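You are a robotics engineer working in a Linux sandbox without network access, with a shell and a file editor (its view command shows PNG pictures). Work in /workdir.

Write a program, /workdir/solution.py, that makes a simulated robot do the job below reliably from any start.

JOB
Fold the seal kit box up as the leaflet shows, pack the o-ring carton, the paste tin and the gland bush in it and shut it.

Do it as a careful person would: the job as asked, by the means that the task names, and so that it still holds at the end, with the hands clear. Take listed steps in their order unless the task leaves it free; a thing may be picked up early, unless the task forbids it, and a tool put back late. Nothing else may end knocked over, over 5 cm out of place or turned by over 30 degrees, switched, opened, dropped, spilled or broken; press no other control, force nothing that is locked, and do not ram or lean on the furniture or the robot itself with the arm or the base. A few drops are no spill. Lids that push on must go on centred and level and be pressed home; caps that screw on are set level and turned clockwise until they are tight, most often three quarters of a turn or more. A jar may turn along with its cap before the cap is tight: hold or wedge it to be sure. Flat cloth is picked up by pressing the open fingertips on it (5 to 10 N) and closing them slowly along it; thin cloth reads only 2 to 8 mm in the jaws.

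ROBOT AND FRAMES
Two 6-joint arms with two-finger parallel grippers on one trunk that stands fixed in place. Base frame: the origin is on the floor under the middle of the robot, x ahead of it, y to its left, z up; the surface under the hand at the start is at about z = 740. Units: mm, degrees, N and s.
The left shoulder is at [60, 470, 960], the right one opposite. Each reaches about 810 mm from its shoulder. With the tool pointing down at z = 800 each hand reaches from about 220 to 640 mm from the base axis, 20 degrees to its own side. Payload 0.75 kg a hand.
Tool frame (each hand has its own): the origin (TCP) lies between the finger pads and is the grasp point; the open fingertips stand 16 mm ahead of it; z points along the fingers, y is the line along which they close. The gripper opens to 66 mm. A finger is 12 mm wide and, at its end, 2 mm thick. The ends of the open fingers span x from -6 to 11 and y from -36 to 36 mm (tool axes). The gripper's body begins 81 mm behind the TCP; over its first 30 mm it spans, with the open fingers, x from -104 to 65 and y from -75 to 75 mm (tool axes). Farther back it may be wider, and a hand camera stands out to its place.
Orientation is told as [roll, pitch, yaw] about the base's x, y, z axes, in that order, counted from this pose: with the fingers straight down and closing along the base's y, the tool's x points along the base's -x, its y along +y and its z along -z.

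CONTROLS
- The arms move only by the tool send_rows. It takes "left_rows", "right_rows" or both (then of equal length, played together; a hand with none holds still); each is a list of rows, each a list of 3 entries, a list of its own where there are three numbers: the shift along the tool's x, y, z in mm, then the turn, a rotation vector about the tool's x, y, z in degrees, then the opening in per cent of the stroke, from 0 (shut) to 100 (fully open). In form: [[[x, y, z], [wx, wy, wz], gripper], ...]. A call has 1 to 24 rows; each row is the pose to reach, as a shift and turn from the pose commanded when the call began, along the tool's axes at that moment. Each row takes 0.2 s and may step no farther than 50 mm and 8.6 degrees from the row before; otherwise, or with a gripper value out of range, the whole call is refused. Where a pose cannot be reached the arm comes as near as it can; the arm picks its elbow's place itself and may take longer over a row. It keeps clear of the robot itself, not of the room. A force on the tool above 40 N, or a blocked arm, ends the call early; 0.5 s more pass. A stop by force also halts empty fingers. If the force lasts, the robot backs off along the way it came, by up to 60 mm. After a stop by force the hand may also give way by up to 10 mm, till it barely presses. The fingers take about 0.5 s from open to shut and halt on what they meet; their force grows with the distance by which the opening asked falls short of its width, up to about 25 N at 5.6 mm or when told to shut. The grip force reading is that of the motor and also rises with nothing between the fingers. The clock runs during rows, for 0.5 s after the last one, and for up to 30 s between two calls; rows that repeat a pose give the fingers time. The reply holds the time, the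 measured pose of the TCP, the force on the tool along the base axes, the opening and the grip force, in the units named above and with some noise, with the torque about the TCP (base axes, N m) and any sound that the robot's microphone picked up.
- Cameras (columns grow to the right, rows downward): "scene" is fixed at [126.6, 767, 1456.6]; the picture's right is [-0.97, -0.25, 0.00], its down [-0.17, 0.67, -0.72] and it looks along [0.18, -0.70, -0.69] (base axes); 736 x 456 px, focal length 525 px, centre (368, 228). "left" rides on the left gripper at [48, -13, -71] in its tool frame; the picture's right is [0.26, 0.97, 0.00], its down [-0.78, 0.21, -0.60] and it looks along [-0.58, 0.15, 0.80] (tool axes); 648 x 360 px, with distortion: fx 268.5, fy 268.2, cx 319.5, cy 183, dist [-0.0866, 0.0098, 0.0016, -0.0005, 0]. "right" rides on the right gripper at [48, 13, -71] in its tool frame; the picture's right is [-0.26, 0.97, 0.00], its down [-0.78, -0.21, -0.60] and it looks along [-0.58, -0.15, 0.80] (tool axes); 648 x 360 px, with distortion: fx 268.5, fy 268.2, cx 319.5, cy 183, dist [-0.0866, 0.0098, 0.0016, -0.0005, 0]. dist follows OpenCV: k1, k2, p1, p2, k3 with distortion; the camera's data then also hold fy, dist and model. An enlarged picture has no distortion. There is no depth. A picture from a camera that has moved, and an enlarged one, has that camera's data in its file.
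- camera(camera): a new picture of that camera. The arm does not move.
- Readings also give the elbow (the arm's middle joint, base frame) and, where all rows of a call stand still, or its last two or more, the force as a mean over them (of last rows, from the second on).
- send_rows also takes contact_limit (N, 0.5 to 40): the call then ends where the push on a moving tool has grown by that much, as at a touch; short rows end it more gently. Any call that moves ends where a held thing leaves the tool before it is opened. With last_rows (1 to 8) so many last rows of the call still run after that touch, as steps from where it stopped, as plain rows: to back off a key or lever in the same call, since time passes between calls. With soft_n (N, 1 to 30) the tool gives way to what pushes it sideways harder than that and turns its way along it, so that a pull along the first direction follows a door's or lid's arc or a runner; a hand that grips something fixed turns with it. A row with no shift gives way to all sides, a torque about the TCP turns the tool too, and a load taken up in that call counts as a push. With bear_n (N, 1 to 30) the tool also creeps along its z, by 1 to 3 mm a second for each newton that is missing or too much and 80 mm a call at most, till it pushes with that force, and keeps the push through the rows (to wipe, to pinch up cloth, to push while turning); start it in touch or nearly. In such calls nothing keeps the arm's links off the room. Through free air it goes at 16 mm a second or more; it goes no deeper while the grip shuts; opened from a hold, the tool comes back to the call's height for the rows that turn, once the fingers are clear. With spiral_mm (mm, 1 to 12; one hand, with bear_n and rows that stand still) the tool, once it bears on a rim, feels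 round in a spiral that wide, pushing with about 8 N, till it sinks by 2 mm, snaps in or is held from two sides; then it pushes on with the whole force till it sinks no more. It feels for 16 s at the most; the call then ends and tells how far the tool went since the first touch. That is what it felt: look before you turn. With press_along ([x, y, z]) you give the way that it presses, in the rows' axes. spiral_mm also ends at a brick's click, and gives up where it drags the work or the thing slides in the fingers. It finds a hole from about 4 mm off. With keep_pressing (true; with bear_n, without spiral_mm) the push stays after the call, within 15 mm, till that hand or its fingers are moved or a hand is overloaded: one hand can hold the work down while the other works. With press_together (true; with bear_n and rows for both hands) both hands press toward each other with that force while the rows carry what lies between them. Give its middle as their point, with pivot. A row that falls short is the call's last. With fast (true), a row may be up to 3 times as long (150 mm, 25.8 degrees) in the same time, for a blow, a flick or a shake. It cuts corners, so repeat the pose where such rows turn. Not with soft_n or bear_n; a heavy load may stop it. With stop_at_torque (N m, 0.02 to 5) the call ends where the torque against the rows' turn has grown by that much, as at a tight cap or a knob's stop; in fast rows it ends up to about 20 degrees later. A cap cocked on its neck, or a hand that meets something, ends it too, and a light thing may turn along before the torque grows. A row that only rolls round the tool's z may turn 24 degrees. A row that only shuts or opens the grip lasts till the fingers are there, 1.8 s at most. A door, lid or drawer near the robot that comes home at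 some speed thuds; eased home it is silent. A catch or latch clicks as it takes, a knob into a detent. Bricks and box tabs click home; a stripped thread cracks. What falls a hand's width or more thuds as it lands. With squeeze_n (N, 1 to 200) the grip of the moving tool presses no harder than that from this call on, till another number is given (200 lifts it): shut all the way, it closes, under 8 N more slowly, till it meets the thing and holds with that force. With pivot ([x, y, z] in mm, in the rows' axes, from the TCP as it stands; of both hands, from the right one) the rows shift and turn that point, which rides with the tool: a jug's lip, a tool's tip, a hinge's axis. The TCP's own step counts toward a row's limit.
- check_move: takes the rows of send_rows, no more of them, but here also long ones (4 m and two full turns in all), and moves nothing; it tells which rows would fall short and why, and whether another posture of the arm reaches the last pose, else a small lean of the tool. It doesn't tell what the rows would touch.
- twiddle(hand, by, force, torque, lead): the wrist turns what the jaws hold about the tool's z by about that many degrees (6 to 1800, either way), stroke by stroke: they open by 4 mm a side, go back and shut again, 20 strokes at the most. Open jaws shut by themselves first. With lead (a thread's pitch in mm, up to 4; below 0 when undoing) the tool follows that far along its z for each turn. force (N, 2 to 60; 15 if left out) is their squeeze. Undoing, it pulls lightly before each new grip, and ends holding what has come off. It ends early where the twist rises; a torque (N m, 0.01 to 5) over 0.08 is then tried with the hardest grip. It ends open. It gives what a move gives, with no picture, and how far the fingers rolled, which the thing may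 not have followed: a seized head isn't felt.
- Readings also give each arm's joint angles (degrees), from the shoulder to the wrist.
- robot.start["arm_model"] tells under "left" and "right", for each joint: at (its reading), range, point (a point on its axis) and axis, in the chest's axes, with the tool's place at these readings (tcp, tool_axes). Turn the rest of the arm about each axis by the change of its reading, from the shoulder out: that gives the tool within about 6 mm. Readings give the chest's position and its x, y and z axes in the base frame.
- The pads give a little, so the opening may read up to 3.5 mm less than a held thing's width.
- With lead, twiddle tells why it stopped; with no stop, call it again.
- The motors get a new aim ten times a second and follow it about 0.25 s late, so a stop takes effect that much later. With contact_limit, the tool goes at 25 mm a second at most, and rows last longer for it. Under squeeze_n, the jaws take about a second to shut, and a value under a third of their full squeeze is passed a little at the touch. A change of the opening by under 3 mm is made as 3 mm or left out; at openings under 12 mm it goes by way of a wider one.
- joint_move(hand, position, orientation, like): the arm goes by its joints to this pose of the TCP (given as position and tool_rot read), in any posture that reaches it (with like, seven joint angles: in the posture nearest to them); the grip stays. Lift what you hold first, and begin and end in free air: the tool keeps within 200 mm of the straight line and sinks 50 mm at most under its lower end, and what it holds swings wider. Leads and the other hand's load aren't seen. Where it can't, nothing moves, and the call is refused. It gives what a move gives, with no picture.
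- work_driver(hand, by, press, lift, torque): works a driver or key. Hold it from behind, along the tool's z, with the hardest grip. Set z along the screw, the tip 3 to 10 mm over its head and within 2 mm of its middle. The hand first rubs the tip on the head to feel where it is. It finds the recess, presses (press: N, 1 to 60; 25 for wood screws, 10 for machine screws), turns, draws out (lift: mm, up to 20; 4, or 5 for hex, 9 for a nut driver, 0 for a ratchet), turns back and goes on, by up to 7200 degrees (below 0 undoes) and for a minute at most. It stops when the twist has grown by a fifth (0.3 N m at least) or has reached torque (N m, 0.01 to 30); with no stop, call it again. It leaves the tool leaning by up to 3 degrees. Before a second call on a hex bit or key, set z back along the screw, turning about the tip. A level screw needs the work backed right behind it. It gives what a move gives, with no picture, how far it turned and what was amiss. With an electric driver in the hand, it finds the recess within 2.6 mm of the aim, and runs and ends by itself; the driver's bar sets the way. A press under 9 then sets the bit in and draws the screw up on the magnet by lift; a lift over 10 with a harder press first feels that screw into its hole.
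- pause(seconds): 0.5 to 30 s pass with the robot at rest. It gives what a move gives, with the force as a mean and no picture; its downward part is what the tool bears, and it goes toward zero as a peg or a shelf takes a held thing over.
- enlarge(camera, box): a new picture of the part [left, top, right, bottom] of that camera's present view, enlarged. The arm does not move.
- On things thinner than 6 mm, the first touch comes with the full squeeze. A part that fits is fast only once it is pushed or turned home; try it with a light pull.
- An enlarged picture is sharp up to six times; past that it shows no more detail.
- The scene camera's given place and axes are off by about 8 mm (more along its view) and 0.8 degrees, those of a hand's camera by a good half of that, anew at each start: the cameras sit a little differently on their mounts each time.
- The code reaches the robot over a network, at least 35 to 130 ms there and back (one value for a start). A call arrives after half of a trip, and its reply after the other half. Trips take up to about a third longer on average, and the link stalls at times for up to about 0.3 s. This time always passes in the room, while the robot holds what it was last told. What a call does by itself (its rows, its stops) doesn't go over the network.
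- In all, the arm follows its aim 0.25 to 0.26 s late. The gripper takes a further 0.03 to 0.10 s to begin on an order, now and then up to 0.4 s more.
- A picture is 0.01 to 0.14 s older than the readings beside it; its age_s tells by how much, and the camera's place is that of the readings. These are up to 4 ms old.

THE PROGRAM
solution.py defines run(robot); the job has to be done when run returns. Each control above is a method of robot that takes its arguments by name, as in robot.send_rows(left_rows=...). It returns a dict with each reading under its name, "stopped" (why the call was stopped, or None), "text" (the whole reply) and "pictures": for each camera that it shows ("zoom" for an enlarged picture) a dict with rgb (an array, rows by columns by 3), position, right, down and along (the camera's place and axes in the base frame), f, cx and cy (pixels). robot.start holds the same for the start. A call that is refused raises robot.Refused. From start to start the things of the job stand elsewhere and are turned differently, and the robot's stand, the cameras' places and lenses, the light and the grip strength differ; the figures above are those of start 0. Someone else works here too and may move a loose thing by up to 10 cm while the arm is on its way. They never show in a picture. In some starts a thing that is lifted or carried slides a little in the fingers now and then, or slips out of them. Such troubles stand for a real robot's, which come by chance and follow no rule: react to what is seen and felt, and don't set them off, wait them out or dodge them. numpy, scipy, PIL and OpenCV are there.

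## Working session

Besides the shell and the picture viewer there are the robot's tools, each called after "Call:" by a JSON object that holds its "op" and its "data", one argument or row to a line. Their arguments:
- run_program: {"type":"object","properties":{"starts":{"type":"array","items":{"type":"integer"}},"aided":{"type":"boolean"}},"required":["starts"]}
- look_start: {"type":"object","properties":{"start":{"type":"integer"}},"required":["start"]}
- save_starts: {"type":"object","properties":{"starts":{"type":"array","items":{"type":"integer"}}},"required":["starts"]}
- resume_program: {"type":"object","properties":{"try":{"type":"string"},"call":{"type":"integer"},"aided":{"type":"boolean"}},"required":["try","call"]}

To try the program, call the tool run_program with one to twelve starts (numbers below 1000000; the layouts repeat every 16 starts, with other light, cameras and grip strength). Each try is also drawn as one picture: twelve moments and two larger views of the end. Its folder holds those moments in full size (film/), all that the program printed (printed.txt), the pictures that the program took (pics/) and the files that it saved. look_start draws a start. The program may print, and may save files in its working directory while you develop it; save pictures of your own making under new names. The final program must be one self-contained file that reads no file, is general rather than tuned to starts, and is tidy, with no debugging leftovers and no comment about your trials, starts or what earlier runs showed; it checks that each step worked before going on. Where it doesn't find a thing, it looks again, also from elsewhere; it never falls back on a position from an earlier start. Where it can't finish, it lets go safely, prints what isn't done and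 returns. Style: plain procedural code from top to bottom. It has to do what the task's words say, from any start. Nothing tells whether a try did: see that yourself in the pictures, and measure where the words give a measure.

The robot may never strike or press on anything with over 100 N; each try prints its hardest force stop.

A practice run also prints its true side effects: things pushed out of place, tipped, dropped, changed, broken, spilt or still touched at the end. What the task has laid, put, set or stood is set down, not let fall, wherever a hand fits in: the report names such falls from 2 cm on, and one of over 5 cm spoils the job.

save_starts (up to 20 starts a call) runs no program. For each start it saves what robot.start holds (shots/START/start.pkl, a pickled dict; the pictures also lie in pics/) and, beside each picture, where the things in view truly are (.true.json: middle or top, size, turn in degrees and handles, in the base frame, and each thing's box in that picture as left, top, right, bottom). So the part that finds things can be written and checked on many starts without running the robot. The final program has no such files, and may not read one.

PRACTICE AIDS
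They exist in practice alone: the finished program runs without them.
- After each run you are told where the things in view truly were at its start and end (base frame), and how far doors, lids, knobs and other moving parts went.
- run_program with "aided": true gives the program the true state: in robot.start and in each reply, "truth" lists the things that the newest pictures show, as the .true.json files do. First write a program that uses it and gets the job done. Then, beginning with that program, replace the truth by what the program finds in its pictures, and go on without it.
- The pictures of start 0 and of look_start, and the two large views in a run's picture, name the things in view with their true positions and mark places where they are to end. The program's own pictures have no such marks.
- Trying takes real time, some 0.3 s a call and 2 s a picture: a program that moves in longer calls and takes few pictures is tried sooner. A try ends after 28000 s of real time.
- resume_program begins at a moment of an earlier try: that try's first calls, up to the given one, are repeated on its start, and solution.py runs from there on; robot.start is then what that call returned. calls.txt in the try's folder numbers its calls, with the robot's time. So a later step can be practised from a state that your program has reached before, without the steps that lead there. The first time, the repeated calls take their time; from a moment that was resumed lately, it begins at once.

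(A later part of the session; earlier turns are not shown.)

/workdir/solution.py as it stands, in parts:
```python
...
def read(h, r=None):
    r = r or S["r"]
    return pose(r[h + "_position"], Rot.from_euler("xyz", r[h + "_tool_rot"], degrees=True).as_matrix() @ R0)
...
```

View /workdir/tmp/a.png

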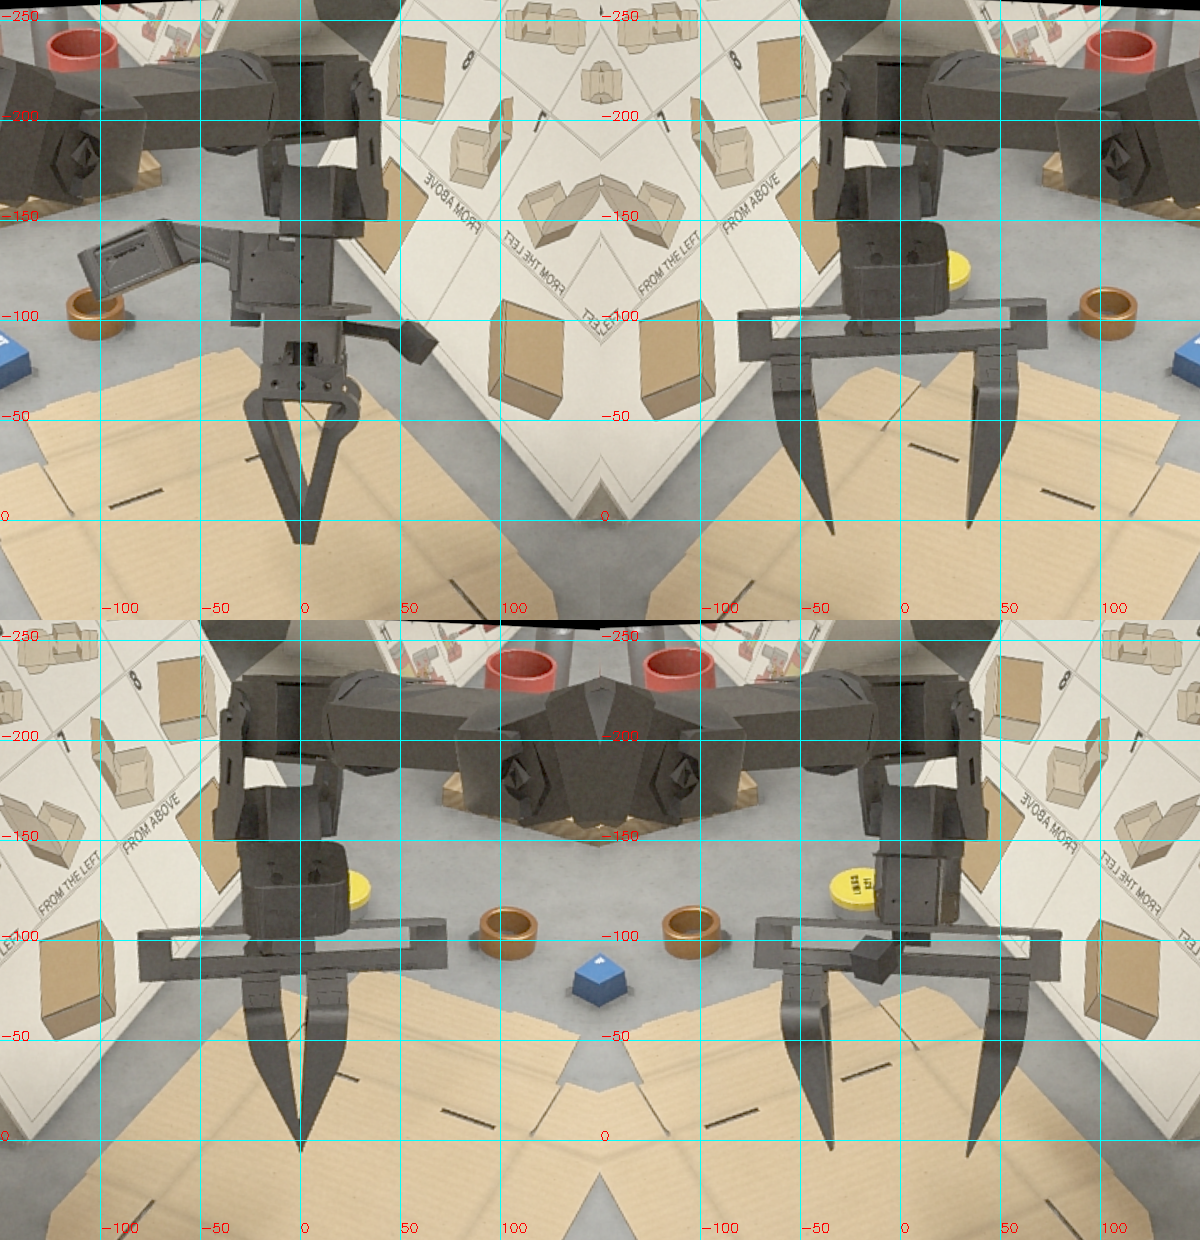

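```bash
cd /workdir; cat > dev/a_base.py <<'EOF'
import numpy as np
import cv2
from scipy.ndimage import map_coordinates
from scipy.spatial.transform import Rotation

HANDS = ("left", "right")
SIDE = {"left": -1.0, "right": 1.0}
OTHER = {"left": "right", "right": "left"}
TABLE = 740.0
R0 = np.diag([-1.0, 1.0, -1.0])
S = {}          # all that the program knows at the moment


class Failed(Exception):
    """A step could not be done."""


# ---------------------------------------------------------------- geometry

def unit(v):
    v = np.asarray(v, float)
    return v / np.linalg.norm(v)


def sin(a):
    return np.sin(np.radians(a))


def cos(a):
    return np.cos(np.radians(a))


def rx(a):
    return np.array([[1, 0, 0], [0, cos(a), -sin(a)], [0, sin(a), cos(a)]])


def ry(a):
    return np.array([[cos(a), 0, sin(a)], [0, 1, 0], [-sin(a), 0, cos(a)]])


def rz(a):
    return np.array([[cos(a), -sin(a), 0], [sin(a), cos(a), 0], [0, 0, 1]])


def rv(v):
    """Rotation matrix of a rotation vector in degrees."""
    return cv2.Rodrigues(np.radians(np.asarray(v, float)))[0]


def vr(R):
    return Rotation.from_matrix(R).as_rotvec(degrees=True)


def pose(p, R=np.eye(3)):
    T = np.eye(4)
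    T[:3, :3], T[:3, 3] = R, p
    return T


def inv(T):
    return pose(-T[:3, :3].T @ T[:3, 3], T[:3, :3].T)


def tf(T, P):
    return np.asarray(P, float) @ T[:3, :3].T + T[:3, 3]


def delta(x):
    return pose(x[:3], rv(x[3:6]))


def blend(A, B, s):
    return pose(A[:3, 3] * (1 - s) + B[:3, 3] * s, A[:3, :3] @ rv(vr(A[:3, :3].T @ B[:3, :3]) * s))


def apart(A, B):
    """Distance and angle between two poses."""
    c = (np.trace(A[:3, :3].T @ B[:3, :3]) - 1) / 2
    return np.linalg.norm(A[:3, 3] - B[:3, 3]), np.degrees(np.arccos(np.clip(c, -1, 1)))


def lean(bearing, tilt, roll=0.0):
    """Tool whose wrist leans toward the bearing; at roll 0 the hand camera is on the under side."""
    return rz(bearing) @ ry(tilt) @ rz(180 + roll) @ R0


# ---------------------------------------------------------------- the arms

TOOL = np.array([[0, 0, 1.0], [0, 1, 0], [-1, 0, 0]])
UPPER, FORE, HAND = np.hypot(60, 300), 300.0, 199.8
LIMITS = np.array([[-175, 175], [-104, 70], [2, 178], [-175, 175], [-105, 126], [-175, 175.0]])
FRICTION = np.array([0.24, 0.62, 0.5, 0.2, 0.15, 0.25])     # degrees by which a joint trails its aim


def chain(h, q):
    """Tool pose, and a point and the axis of every joint."""
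    s = SIDE[h]
    shoulder = np.array([60, -470 * s, 960.0])
    R1 = rz(s * q[0])
    elbow = shoulder + R1 @ ry(q[1]) @ [60, 0, 300]
    R3 = R1 @ ry(q[1] + q[2] - 90)
    wrist = elbow + R3[:, 0] * FORE
    R4 = R3 @ rx(s * q[3])
    R6 = R4 @ ry(q[4]) @ rx(s * q[5])
    points = np.array([shoulder, shoulder, elbow, wrist, wrist, wrist])
    axes = np.array([[0, 0, s], R1[:, 1], R1[:, 1], s * R3[:, 0], R4[:, 1], s * R6[:, 0]])
    return pose(wrist + R6[:, 0] * HAND, R6 @ TOOL), points, axes


def fk(h, q):
    return chain(h, q)[0]


def ik(h, T, near=None):
    """Joint angles for a tool pose, with the wrist nearest to a given posture; None if out of reach."""
    s = SIDE[h]
    d = T[:3, 3] - T[:3, 2] * HAND - [60, -470 * s, 960]
    L = np.linalg.norm(d)
    if not 100 < L < UPPER + FORE - 0.05:
        return None
    q0 = s * np.degrees(np.arctan2(d[1], d[0]))
    up = np.degrees(np.arctan2(np.hypot(d[0], d[1]), d[2]) - np.arccos((UPPER**2 + L * L - FORE**2) / (2 * UPPER * L)))
    q1 = up - np.degrees(np.arctan2(60, 300))
    q2 = up + 180 - np.degrees(np.arccos((UPPER**2 + FORE**2 - L * L) / (2 * UPPER * FORE))) - q1
    M = (rz(s * q0) @ ry(q1 + q2 - 90)).T @ T[:3, :3] @ TOOL.T
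    a, b, c = np.degrees([np.arctan2(M[1, 0], -M[2, 0]), np.arccos(np.clip(M[0, 0], -1, 1)), np.arctan2(M[0, 1], M[0, 2])])
    both = (np.array([[q0, q1, q2, s * a, b, s * c], [q0, q1, q2, s * a + 180, -b, s * c + 180]]) + 180) % 360 - 180
    if near is None:
        return both[0]
    return both[np.abs(both - near)[:, 3:5].sum(1).argmin()]


def sag(h, q):
    """Degrees by which each joint gives under the arm's own weight."""
    T, points, axes = chain(h, q)
    torque = np.zeros(6)
    for last, at, kg in ((1, points[1] + 0.65 * (points[2] - points[1]), 0.8),
                         (2, points[2] + 0.55 * (points[3] - points[2]), 0.75),
                         (5, tf(T, [-8, 0, -125]), 0.75)):
        r = at - points[:last + 1]
        torque[:last + 1] += 0.00981 * kg * (r[:, 0] * axes[:last + 1, 1] - r[:, 1] * axes[:last + 1, 0])
    return torque * [0, 0.15, 0.16, 0.7, 0.45, 0]


def read_pose(h, reply):
    return pose(reply[h + "_position"], Rotation.from_euler("xyz", reply[h + "_tool_rot"], degrees=True).as_matrix() @ R0)


def take_readings(reply):
    for h in HANDS:
        rough = np.delete(np.array(reply[h + "_joint angles"], float), 2)
        q = ik(h, read_pose(h, reply), rough)
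        S[h]["q"] = rough if q is None else q
        S[h]["width"] = reply[h + "_width"]
        S[h]["force"] = np.array(reply[h + "_contact_force"], float)


def here(h):
    """Where the tool truly is."""
    return fk(h, S[h]["q"] + S[h]["offset"])


def aimed(h):
    """Where the tool was last sent."""
    return fk(h, S[h]["aim"])


def begin(robot):
    S["robot"] = robot
    for h in HANDS:
        S[h] = {"offset": np.zeros(6), "drag": np.zeros(6)}
    take_readings(robot.start)
    for h in HANDS:
        rebase(h)
        S[h]["grip"] = min(100.0, S[h]["width"] / 0.66)


def rebase(h, share=1.0):
    """Work out the pose that the motors were told from the pose where the free arm has come to rest."""
    arm = S[h]
    told = fk(h, arm["q"] - sag(h, arm["q"]) + FRICTION * arm["drag"])
    if share == 1:
        arm["told"], arm["aim"] = told, arm["q"] + arm["offset"]
    else:
        arm["told"] = blend(arm["told"], told, share)


def play(paths, **options):
    """Run rows, given for each hand as (true joint angles, opening); sag and friction are made up for."""
    n = max(len(p) for p in paths.values())
    for first in range(0, n, 24):
        rows = {}
        for h, path in paths.items():
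            arm, rows[h + "_rows"] = S[h], []
            start = inv(arm["told"])
            for q, grip in (path + path[-1:] * n)[:n][first:first + 24]:
                arm["drag"] = np.clip(arm["drag"] + (q - arm["aim"]) / (0.3 * FRICTION), -1, 1)
                arm["aim"], arm["grip"] = q, grip
                arm["told"] = fk(h, q - arm["offset"] - sag(h, q) + FRICTION * arm["drag"])
                step = start @ arm["told"]
                rows[h + "_rows"].append([step[:3, 3].tolist(), vr(step[:3, :3]).tolist(), float(grip)])
        reply = S["robot"].send_rows(**rows, **options)
        take_readings(reply)
        if reply["stopped"]:
            print("stopped:", reply["stopped"])
            for h in paths:
                S[h]["drag"] = np.zeros(6)
                rebase(h)
            return False
    return True


def through(h, poses, grip=None, step=12.0, start=None):
    """Rows along straight lines through the poses."""
    grip = S[h]["grip"] if grip is None else grip
    q = S[h]["aim"] if start is None else start
    A, rows = fk(h, q), []
    for B in poses:
        far, turn = apart(A, B)
        n = int(max(1, np.ceil(far / step), np.ceil(turn / 5.5)))
        for i in range(n):
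            q = ik(h, blend(A, B, (i + 1) / n), q)
            if q is None:
                raise Failed(f"the {h} hand cannot reach where it has to go")
            rows.append((q, grip))
        A = B
    return rows


def swing(h, postures, grip=None):
    """Rows along straight lines in joint space through the postures."""
    grip = S[h]["grip"] if grip is None else grip
    a, rows = S[h]["aim"], []
    for b in postures:
        Ts = [fk(h, a + (b - a) * s) for s in np.linspace(0, 1, 13)]
        most = max(max(far / 32, turn / 6.3) for far, turn in map(apart, Ts, Ts[1:]))
        n = int(max(1, np.ceil(12 * most)))
        rows += [(a + (b - a) * (i + 1) / n, grip) for i in range(n)]
        a = b
    return rows


def settle(h, within=1.2, tries=3):
    """Bring the free hand onto its aim."""
    target = S[h]["aim"]
    for _ in range(tries):
        if apart(here(h), fk(h, target))[0] < within:
            break
        rebase(h)
        play({h: [(target, S[h]["grip"])] * 2})


EOF
cat > dev/z_dev.py <<'EOF'
import pickle, copy, base64, faulthandler, sys, os
np.set_printoptions(precision=1, suppress=True, linewidth=170)
class Dev:
    """Wraps the robot: numbers the calls, keeps the replies, and saves checkpoints."""
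    def __init__(s, robot, n0=0, limit=900):
        faulthandler.dump_traceback_later(limit, exit=True, file=sys.__stderr__)
        s.r, s.n, s.start, s.Refused, s.last, s.marks, s.truth = robot, n0, robot.start, robot.Refused, robot.start, {}, {}
        s.note(robot.start)
    def note(s, r):
        s.fresh = {t["name"].replace("seal kit box ", ""): t for t in r.get("truth", [])}; s.truth.update(s.fresh)
    def __getattr__(s, k):
        f = getattr(s.r, k)
        def g(**kw):
            r = f(**kw); s.n += 1; s.last = r; s.note(r)
            for line in r["text"].split("\n"):
                if any(w in line for w in ("sound", "click", "thud", "hear")): print("  SOUND", s.n, line)
            return r
        return g
def mark(name):
    d = S["robot"]; d.marks[name] = (d.n, copy.deepcopy({k: v for k, v in S.items() if k != "robot"}))
    pickle.dump(d.marks, open("marks.pkl", "wb")); print("MARK", name, "call", d.n)
def restore(robot, limit=900):
    n, st = pickle.loads(base64.b64decode(STATE)); S.update(st); S["robot"] = Dev(robot, n, limit)
SHORT = {"left side": "near", "right side": "far", "left front ear": "nearF", "right front ear": "farF", "left back ear": "nearB", "right back ear": "farB", "front wall": "front", "wall top": "top", "inner wall": "inner", "back wall": "back", "lid": "lid", "lid flap": "flap", "left lid wing": "nearW", "right lid wing": "farW"}
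def tr():
    f = S["robot"].fresh; b = f.get("seal kit box")
    return " ".join(f"{SHORT[k]}={t['now']:.0f}" for k, t in sorted(f.items()) if k in SHORT and abs(t["now"]) > 0.5) + (f" box {b['centre']} {b['yaw']} t{b['tilt']}" if b else "")
def true_box():
    b = S["robot"].truth["seal kit box"]; return pose([b["centre"][0], b["centre"][1], TABLE], rz(b["yaw"]))
def show(h, tag="", tip=(4.5, 0, 16)):
    B = inv(S["box"]); a, m = tf(B @ aimed(h), tip), tf(B @ here(h), tip)
    print(f"#{S['robot'].n}", tag, h[0], "at", m, "err", m - a, "F", B[:3, :3] @ S[h]["force"], "w", S[h]["width"], "|", tr())
def snap(size=300):
    sc = S["robot"].start["pictures"].get("scene") or S["scene"]
    d = tf(S["box"], [0, 30, 40]) - sc["position"]; z = d @ sc["along"]
    x, y = sc["f"] * (d @ sc["right"]) / z + sc["cx"], sc["f"] * (d @ sc["down"]) / z + sc["cy"]
    w = size * sc["f"] / z; hh = w * 0.62
    x, y = np.clip(x, w, 736 - w), np.clip(y, hh, 456 - hh)
    S["robot"].enlarge(camera="scene", box=[int(x - w), int(y - hh), int(x + w), int(y + hh)]); print("  snap", S["robot"].n, tr())
EOF
cat > dev/mk.py <<'EOF'
"""mk.py exp.py [run_dir mark]: builds solution.py from the parts, with an optional saved state."""
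import sys, glob, pickle, base64
src = "".join(open(f).read() for f in sorted(glob.glob("/workdir/dev/[a-y]_*.py"))) + open("/workdir/dev/z_dev.py").read()
if len(sys.argv) > 2:
    m = pickle.load(open(glob.glob(f"/workdir/runs/{sys.argv[2]}*/marks.pkl")[0], "rb"))[sys.argv[3]]
    src += f"STATE = {base64.b64encode(pickle.dumps(m))!r}\n"; print("resume call", m[0])
open("/workdir/solution.py", "w").write(src + open(sys.argv[1]).read())
compile(open("/workdir/solution.py").read(), "solution.py", "exec")
EOF
cat > dev/fake.py <<'EOF'
"""Offline stand-in for the robot: ideal arms, no contact; catches hangs and bad rows."""
import sys, pickle, numpy as np, json, os
from scipy.spatial.transform import Rotation as Rot
os.chdir("/workdir/tmp")
ns = {}; exec(compile(open("/workdir/solution.py").read(), "solution.py", "exec"), ns)
st = int(sys.argv[1])
class Fake:
    class Refused(Exception): pass
    def __init__(s):
        s.start = pickle.load(open(f"/workdir/shots/{st}/start.pkl", "rb"))
        s.start["truth"] = [t for c in ("scene", "left", "right") for t in json.load(open(f"/workdir/shots/{st}/pics/000_{c}.true.json"))["things"]]
        s.r = dict(s.start); s.n = 0; s.T = None
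    def send_rows(s, **kw):
        s.n += 1; r = dict(s.r); S = ns["S"]
        for h in ("left", "right"):
            rows = kw.get(h + "_rows"); P = np.eye(4)
            assert len(rows or []) <= 24
            for p, w, g in rows or []:
                T = ns["pose"](p, ns["rv"](w)); d, a = ns["apart"](T, P); P = T
                assert d <= 50 and a <= 8.6 and 0 <= g <= 100, (d, a, g)
            q = S[h]["aim"] - S[h]["offset"]; P = ns["fk"](h, q)
            if (q < ns["LIMITS"][:, 0]).any() or (q > ns["LIMITS"][:, 1]).any(): print("UNREACHABLE", h, P[:3, 3], q)
            r[h + "_position"] = P[:3, 3].tolist(); r[h + "_width"] = S[h]["grip"] * .66
            r[h + "_tool_rot"] = Rot.from_matrix(P[:3, :3] @ ns["R0"]).as_euler("xyz", degrees=True).tolist()
            r[h + "_joint angles"] = np.insert(q, 2, 0).tolist()
        s.r = r; return r
    def camera(s, camera): s.n += 1; return dict(s.r)
    def pause(s, seconds): s.n += 1; return dict(s.r)
    def enlarge(s, camera, box): s.n += 1; return dict(s.r, pictures={"zoom": s.start["pictures"][camera]})
f = Fake(); ns["run"](f); print("calls", f.n)
EOF
cat > dev/x1.py <<'EOF'
def at(p, R, tip=(4.5, 0, 16)):
    R = S["box"][:3, :3] @ R
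    return pose(tf(S["box"], p) - R @ tip, R)
def run(robot):
    begin(Dev(robot, 0, 400)); S["scene"] = {k: v for k, v in robot.start["pictures"]["scene"].items() if k != "rgb"}
    S["left"]["offset"] = np.array([0.29, -0.37, 0.29, 0.54, -1.18, -0.15]); S["right"]["offset"] = np.array([-1.94, -1.01, 0.82, 5.13, 0.03, -1.57])
    for h in HANDS: rebase(h)
    S["box"] = pose([312, 55, 740], rz(-3.4))
    Rl = lean(15, 30, 90); tip = (4.5, -33, 16)
    if (Rl @ tip)[2] > (Rl @ [4.5, 33, 16])[2]: tip = (4.5, 33, 16)
    Rl = lean(0, 30, 90)
    Rr = lean(-115, 40, 180 - 30)
    ql = ik("left", at([150, 40, 60], Rl, tip)); qr = ik("right", at([-20, -40, 50], Rr)); print(ql, qr, tip)
    play({"left": swing("left", [ql], 100)}); play({"right": swing("right", [qr], 0)})
    rebase("right", .5); rebase("left", .5)
    play({"right": through("right", [at([-20, -40, 12], Rr)])}); show("right"); settle("right"); show("right")
    for z in (4, 0, -5, -10):
        play({"right": through("right", [at([-20, -40, z], Rr)], step=5)}); show("right", z)
    play({"left": through("left", [at([150, 40, 8], Rl, tip)])}); show("left", "", tip); settle("left"); show("left", "", tip)
    for z in (2, -1, -4):
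        play({"left": through("left", [at([150, 40, z], Rl, tip)], step=5)}); show("left", z, tip)
    S["robot"].camera(camera="left"); snap(); mark("down")
    for u in (144, 140, 136, 132):
        play({"left": through("left", [at([u, 40, -3], Rl, tip)], step=3)}); show("left", u, tip)
    S["robot"].camera(camera="left")
    for a in (0, 5, 10, 20, 30, 45):
        play({"left": through("left", [at([86.5 + 45 * cos(a), 40, 45 * sin(a)], Rl, tip)], step=3)}); show("left", a, tip)
    S["robot"].camera(camera="left"); snap(); mark("up")
EOF
python3 dev/mk.py dev/x1.py && timeout 60 python3 dev/fake.py 12 | cut -c1-120 | sed -n '1,3p;$p'
```

```text
None [  66.2   31.3  109.6 -103.8    3.   -42.7] (4.5, 33, 16)
None [  66.2   31.3  109.6 -103.8    3.   -42.7] (4.5, 33, 16)Traceback (most recent call last):
  File "/workdir/dev/fake.py", line 30, in <module>
    f = Fake(); ns["run"](f); print("calls", f.n)
                ~~~~~~~~~^^^
  File "solution.py", line 305, in run
    play({"left": swing("left", [ql], 100)}); play({"right": swing("right", [qr], 0)})
                  ~~~~~^^^^^^^^^^^^^^^^^^^
  File "solution.py", line 235, in swing
    Ts = [fk(h, a + (b - a) * s) for s in np.linspace(0, 1, 13)]
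                     ~~^~~
TypeError: unsupported operand type(s) for -: 'NoneType' and 'float'
```

```bash
cd /workdir; sed -i 's/Rl = lean(15, 30, 90)/Rl = lean(35, 35, 90)/; /Rl = lean(0, 30, 90)/d; s/, 40, /, 60, /g; s/Rr = lean(-115, 60, 180 - 30)/Rr = lean(-115, 25, 0)/' dev/x1.py; grep -n "lean" dev/x1.py; python3 dev/mk.py dev/x1.py && timeout 60 python3 dev/fake.py 12 | cut -c1-120 | sed -n '1,3p;$p'
```

```text
9:    Rl = lean(35, 35, 90); tip = (4.5, -33, 16)
11:    Rr = lean(-115, 25, 0)
[ 32.9  60.2  41.7  31.3  94.2 -27.6] [65.3 33.9 94.9 -3.6 26.3  6.6] (4.5, 33, 16)
#3  r at [-20. -40.  12.] err [-0. -0.  0.] F [-1.1 -0.4 -0.3] w 0.0 |  box [312.0, 55.0, 741.0] -3.0 t0
#3  r at [-20. -40.  12.] err [-0. -0.  0.] F [-1.1 -0.4 -0.3] w 0.0 |  box [312.0, 55.0, 741.0] -3.0 t0
calls 26
```

```bash
cd /workdir; ls; ls dev runs tmp; cat dev/a_base.py; cat dev/z_dev.py; cat dev/x1.py; cat dev/mk.py
```

```text
dev
pics
runs
shots
solution.py
start0
tmp
dev:
a_base.py
e1.py
e2.py
e3.py
fake.py
kin.py
lib0.py
mk.py
plot.py
vis.py
x1.py
z_dev.py

runs:
002_start5
003_start11
004_start11
005_start12
005_start8
006_start12
006_start8
007_start12
007_start8
008_start12
009_start11

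tmp:
a.png
b.png
cal.pkl
cal1.py
cal2.py
cal3.py
cal4.py
cal5.py
cal_12_left.png
cal_12_right.png
cal_8_left.png
cal_8_right.png
gr.py
leaf0.png
leaf1.png
log.pkl
marks.pkl
rect.png
rect.py
rect2.py
s5.py
scenes0.png
scenes1.png
scenes2.png
scenes3.png
sv.py
sv2.py
sv3.py
t.py
top.py
import numpy as np
import cv2
from scipy.ndimage import map_coordinates
from scipy.spatial.transform import Rotation

HANDS = ("left", "right")
SIDE = {"left": -1.0, "right": 1.0}
OTHER = {"left": "right", "right": "left"}
TABLE = 740.0
R0 = np.diag([-1.0, 1.0, -1.0])
S = {}          # all that the program knows at the moment


class Failed(Exception):
    """A step could not be done."""


# ---------------------------------------------------------------- geometry

def unit(v):
    v = np.asarray(v, float)
    return v / np.linalg.norm(v)


def sin(a):
    return np.sin(np.radians(a))


def cos(a):
    return np.cos(np.radians(a))


def rx(a):
    return np.array([[1, 0, 0], [0, cos(a), -sin(a)], [0, sin(a), cos(a)]])


def ry(a):
    return np.array([[cos(a), 0, sin(a)], [0, 1, 0], [-sin(a), 0, cos(a)]])


def rz(a):
    return np.array([[cos(a), -sin(a), 0], [sin(a), cos(a), 0], [0, 0, 1]])


def rv(v):
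    """Rotation matrix of a rotation vector in degrees."""
    return cv2.Rodrigues(np.radians(np.asarray(v, float)))[0]


def vr(R):
    return Rotation.from_matrix(R).as_rotvec(degrees=True)


def pose(p, R=np.eye(3)):
    T = np.eye(4)
    T[:3, :3], T[:3, 3] = R, p
    return T


def inv(T):
    return pose(-T[:3, :3].T @ T[:3, 3], T[:3, :3].T)


def tf(T, P):
    return np.asarray(P, float) @ T[:3, :3].T + T[:3, 3]


def delta(x):
    return pose(x[:3], rv(x[3:6]))


def blend(A, B, s):
    return pose(A[:3, 3] * (1 - s) + B[:3, 3] * s, A[:3, :3] @ rv(vr(A[:3, :3].T @ B[:3, :3]) * s))


def apart(A, B):
    """Distance and angle between two poses."""
    c = (np.trace(A[:3, :3].T @ B[:3, :3]) - 1) / 2
    return np.linalg.norm(A[:3, 3] - B[:3, 3]), np.degrees(np.arccos(np.clip(c, -1, 1)))


def lean(bearing, tilt, roll=0.0):
    """Tool whose wrist leans toward the bearing; at roll 0 the hand camera is on the under side."""
    return rz(bearing) @ ry(tilt) @ rz(180 + roll) @ R0


# ---------------------------------------------------------------- the arms

TOOL = np.array([[0, 0, 1.0], [0, 1, 0], [-1, 0, 0]])
UPPER, FORE, HAND = np.hypot(60, 300), 300.0, 199.8
LIMITS = np.array([[-175, 175], [-104, 70], [2, 178], [-175, 175], [-105, 126], [-175, 175.0]])
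FRICTION = np.array([0.24, 0.62, 0.5, 0.2, 0.15, 0.25])     # degrees by which a joint trails its aim


def chain(h, q):
    """Tool pose, and a point and the axis of every joint."""
    s = SIDE[h]
    shoulder = np.array([60, -470 * s, 960.0])
    R1 = rz(s * q[0])
    elbow = shoulder + R1 @ ry(q[1]) @ [60, 0, 300]
    R3 = R1 @ ry(q[1] + q[2] - 90)
    wrist = elbow + R3[:, 0] * FORE
    R4 = R3 @ rx(s * q[3])
    R6 = R4 @ ry(q[4]) @ rx(s * q[5])
    points = np.array([shoulder, shoulder, elbow, wrist, wrist, wrist])
    axes = np.array([[0, 0, s], R1[:, 1], R1[:, 1], s * R3[:, 0], R4[:, 1], s * R6[:, 0]])
    return pose(wrist + R6[:, 0] * HAND, R6 @ TOOL), points, axes


def fk(h, q):
    return chain(h, q)[0]


def ik(h, T, near=None):
    """Joint angles for a tool pose, with the wrist nearest to a given posture; None if out of reach."""
    s = SIDE[h]
    d = T[:3, 3] - T[:3, 2] * HAND - [60, -470 * s, 960]
    L = np.linalg.norm(d)
    if not 100 < L < UPPER + FORE - 0.05:
        return None
    q0 = s * np.degrees(np.arctan2(d[1], d[0]))
    up = np.degrees(np.arctan2(np.hypot(d[0], d[1]), d[2]) - np.arccos((UPPER**2 + L * L - FORE**2) / (2 * UPPER * L)))
    q1 = up - np.degrees(np.arctan2(60, 300))
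    q2 = up + 180 - np.degrees(np.arccos((UPPER**2 + FORE**2 - L * L) / (2 * UPPER * FORE))) - q1
    M = (rz(s * q0) @ ry(q1 + q2 - 90)).T @ T[:3, :3] @ TOOL.T
    a, b, c = np.degrees([np.arctan2(M[1, 0], -M[2, 0]), np.arccos(np.clip(M[0, 0], -1, 1)), np.arctan2(M[0, 1], M[0, 2])])
    both = (np.array([[q0, q1, q2, s * a, b, s * c], [q0, q1, q2, s * a + 180, -b, s * c + 180]]) + 180) % 360 - 180
    if near is None:
        return both[0]
    return both[np.abs(both - near)[:, 3:5].sum(1).argmin()]


def sag(h, q):
    """Degrees by which each joint gives under the arm's own weight."""
    T, points, axes = chain(h, q)
    torque = np.zeros(6)
    for last, at, kg in ((1, points[1] + 0.65 * (points[2] - points[1]), 0.8),
                         (2, points[2] + 0.55 * (points[3] - points[2]), 0.75),
                         (5, tf(T, [-8, 0, -125]), 0.75)):
        r = at - points[:last + 1]
        torque[:last + 1] += 0.00981 * kg * (r[:, 0] * axes[:last + 1, 1] - r[:, 1] * axes[:last + 1, 0])
    return torque * [0, 0.15, 0.16, 0.7, 0.45, 0]


def read_pose(h, reply):
    return pose(reply[h + "_position"], Rotation.from_euler("xyz", reply[h + "_tool_rot"], degrees=True).as_matrix() @ R0)


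def take_readings(reply):
    for h in HANDS:
        rough = np.delete(np.array(reply[h + "_joint angles"], float), 2)
        q = ik(h, read_pose(h, reply), rough)
        S[h]["q"] = rough if q is None else q
        S[h]["width"] = reply[h + "_width"]
        S[h]["force"] = np.array(reply[h + "_contact_force"], float)


def here(h):
    """Where the tool truly is."""
    return fk(h, S[h]["q"] + S[h]["offset"])


def aimed(h):
    """Where the tool was last sent."""
    return fk(h, S[h]["aim"])


def begin(robot):
    S["robot"] = robot
    for h in HANDS:
        S[h] = {"offset": np.zeros(6), "drag": np.zeros(6)}
    take_readings(robot.start)
    for h in HANDS:
        rebase(h)
        S[h]["grip"] = min(100.0, S[h]["width"] / 0.66)


def rebase(h, share=1.0):
    """Work out the pose that the motors were told from the pose where the free arm has come to rest."""
    arm = S[h]
    told = fk(h, arm["q"] - sag(h, arm["q"]) + FRICTION * arm["drag"])
    if share == 1:
        arm["told"], arm["aim"] = told, arm["q"] + arm["offset"]
    else:
        arm["told"] = blend(arm["told"], told, share)


def play(paths, **options):
    """Run rows, given for each hand as (true joint angles, opening); sag and friction are made up for."""
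    n = max(len(p) for p in paths.values())
    for first in range(0, n, 24):
        rows = {}
        for h, path in paths.items():
            arm, rows[h + "_rows"] = S[h], []
            start = inv(arm["told"])
            for q, grip in (path + path[-1:] * n)[:n][first:first + 24]:
                arm["drag"] = np.clip(arm["drag"] + (q - arm["aim"]) / (0.3 * FRICTION), -1, 1)
                arm["aim"], arm["grip"] = q, grip
                arm["told"] = fk(h, q - arm["offset"] - sag(h, q) + FRICTION * arm["drag"])
                step = start @ arm["told"]
                rows[h + "_rows"].append([step[:3, 3].tolist(), vr(step[:3, :3]).tolist(), float(grip)])
        reply = S["robot"].send_rows(**rows, **options)
        take_readings(reply)
        if reply["stopped"]:
            print("stopped:", reply["stopped"])
            for h in paths:
                S[h]["drag"] = np.zeros(6)
                rebase(h)
            return False
    return True


def through(h, poses, grip=None, step=12.0, start=None):
    """Rows along straight lines through the poses."""
    grip = S[h]["grip"] if grip is None else grip
    q = S[h]["aim"] if start is None else start
    A, rows = fk(h, q), []
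    for B in poses:
        far, turn = apart(A, B)
        n = int(max(1, np.ceil(far / step), np.ceil(turn / 5.5)))
        for i in range(n):
            q = ik(h, blend(A, B, (i + 1) / n), q)
            if q is None:
                raise Failed(f"the {h} hand cannot reach where it has to go")
            rows.append((q, grip))
        A = B
    return rows


def swing(h, postures, grip=None):
    """Rows along straight lines in joint space through the postures."""
    grip = S[h]["grip"] if grip is None else grip
    a, rows = S[h]["aim"], []
    for b in postures:
        Ts = [fk(h, a + (b - a) * s) for s in np.linspace(0, 1, 13)]
        most = max(max(far / 32, turn / 6.3) for far, turn in map(apart, Ts, Ts[1:]))
        n = int(max(1, np.ceil(12 * most)))
        rows += [(a + (b - a) * (i + 1) / n, grip) for i in range(n)]
        a = b
    return rows


def settle(h, within=1.2, tries=3):
    """Bring the free hand onto its aim."""
    target = S[h]["aim"]
    for _ in range(tries):
        if apart(here(h), fk(h, target))[0] < within:
            break
        rebase(h)
        play({h: [(target, S[h]["grip"])] * 2})


import pickle, copy, base64, faulthandler, sys, os
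np.set_printoptions(precision=1, suppress=True, linewidth=170)
class Dev:
    """Wraps the robot: numbers the calls, keeps the replies, and saves checkpoints."""
    def __init__(s, robot, n0=0, limit=900):
        faulthandler.dump_traceback_later(limit, exit=True, file=sys.__stderr__)
        s.r, s.n, s.start, s.Refused, s.last, s.marks, s.truth = robot, n0, robot.start, robot.Refused, robot.start, {}, {}
        s.note(robot.start)
    def note(s, r):
        s.fresh = {t["name"].replace("seal kit box ", ""): t for t in r.get("truth", [])}; s.truth.update(s.fresh)
    def __getattr__(s, k):
        f = getattr(s.r, k)
        def g(**kw):
            r = f(**kw); s.n += 1; s.last = r; s.note(r)
            for line in r["text"].split("\n"):
                if any(w in line for w in ("sound", "click", "thud", "hear")): print("  SOUND", s.n, line)
            return r
        return g
def mark(name):
    d = S["robot"]; d.marks[name] = (d.n, copy.deepcopy({k: v for k, v in S.items() if k != "robot"}))
    pickle.dump(d.marks, open("marks.pkl", "wb")); print("MARK", name, "call", d.n)
def restore(robot, limit=900):
    n, st = pickle.loads(base64.b64decode(STATE)); S.update(st); S["robot"] = Dev(robot, n, limit)
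SHORT = {"left side": "near", "right side": "far", "left front ear": "nearF", "right front ear": "farF", "left back ear": "nearB", "right back ear": "farB", "front wall": "front", "wall top": "top", "inner wall": "inner", "back wall": "back", "lid": "lid", "lid flap": "flap", "left lid wing": "nearW", "right lid wing": "farW"}
def tr():
    f = S["robot"].fresh; b = f.get("seal kit box")
    return " ".join(f"{SHORT[k]}={t['now']:.0f}" for k, t in sorted(f.items()) if k in SHORT and abs(t["now"]) > 0.5) + (f" box {b['centre']} {b['yaw']} t{b['tilt']}" if b else "")
def true_box():
    b = S["robot"].truth["seal kit box"]; return pose([b["centre"][0], b["centre"][1], TABLE], rz(b["yaw"]))
def show(h, tag="", tip=(4.5, 0, 16)):
    B = inv(S["box"]); a, m = tf(B @ aimed(h), tip), tf(B @ here(h), tip)
    print(f"#{S['robot'].n}", tag, h[0], "at", m, "err", m - a, "F", B[:3, :3] @ S[h]["force"], "w", S[h]["width"], "|", tr())
def snap(size=300):
    sc = S["robot"].start["pictures"].get("scene") or S["scene"]
    d = tf(S["box"], [0, 30, 40]) - sc["position"]; z = d @ sc["along"]
    x, y = sc["f"] * (d @ sc["right"]) / z + sc["cx"], sc["f"] * (d @ sc["down"]) / z + sc["cy"]
    w = size * sc["f"] / z; hh = w * 0.62
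    x, y = np.clip(x, w, 736 - w), np.clip(y, hh, 456 - hh)
    S["robot"].enlarge(camera="scene", box=[int(x - w), int(y - hh), int(x + w), int(y + hh)]); print("  snap", S["robot"].n, tr())
def at(p, R, tip=(4.5, 0, 16)):
    R = S["box"][:3, :3] @ R
    return pose(tf(S["box"], p) - R @ tip, R)
def run(robot):
    begin(Dev(robot, 0, 400)); S["scene"] = {k: v for k, v in robot.start["pictures"]["scene"].items() if k != "rgb"}
    S["left"]["offset"] = np.array([0.29, -0.37, 0.29, 0.54, -1.18, -0.15]); S["right"]["offset"] = np.array([-1.94, -1.01, 0.82, 5.13, 0.03, -1.57])
    for h in HANDS: rebase(h)
    S["box"] = pose([312, 55, 740], rz(-3.4))
    Rl = lean(35, 35, 90); tip = (4.5, -33, 16)
    if (Rl @ tip)[2] > (Rl @ [4.5, 33, 16])[2]: tip = (4.5, 33, 16)
    Rr = lean(-115, 25, 0)
    ql = ik("left", at([150, 60, 60], Rl, tip)); qr = ik("right", at([-20, -40, 50], Rr)); print(ql, qr, tip)
    play({"left": swing("left", [ql], 100)}); play({"right": swing("right", [qr], 0)})
    rebase("right", .5); rebase("left", .5)
    play({"right": through("right", [at([-20, -40, 12], Rr)])}); show("right"); settle("right"); show("right")
    for z in (4, 0, -5, -10):
        play({"right": through("right", [at([-20, -40, z], Rr)], step=5)}); show("right", z)
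    play({"left": through("left", [at([150, 60, 8], Rl, tip)])}); show("left", "", tip); settle("left"); show("left", "", tip)
    for z in (2, -1, -4):
        play({"left": through("left", [at([150, 60, z], Rl, tip)], step=5)}); show("left", z, tip)
    S["robot"].camera(camera="left"); snap(); mark("down")
    for u in (144, 140, 136, 132):
        play({"left": through("left", [at([u, 60, -3], Rl, tip)], step=3)}); show("left", u, tip)
    S["robot"].camera(camera="left")
    for a in (0, 5, 10, 20, 30, 45):
        play({"left": through("left", [at([86.5 + 45 * cos(a), 60, 45 * sin(a)], Rl, tip)], step=3)}); show("left", a, tip)
    S["robot"].camera(camera="left"); snap(); mark("up")
"""mk.py exp.py [run_dir mark]: builds solution.py from the parts, with an optional saved state."""
import sys, glob, pickle, base64
src = "".join(open(f).read() for f in sorted(glob.glob("/workdir/dev/[a-y]_*.py"))) + open("/workdir/dev/z_dev.py").read()
if len(sys.argv) > 2:
    m = pickle.load(open(glob.glob(f"/workdir/runs/{sys.argv[2]}*/marks.pkl")[0], "rb"))[sys.argv[3]]
    src += f"STATE = {base64.b64encode(pickle.dumps(m))!r}\n"; print("resume call", m[0])
open("/workdir/solution.py", "w").write(src + open(sys.argv[1]).read())
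compile(open("/workdir/solution.py").read(), "solution.py", "exec")
```

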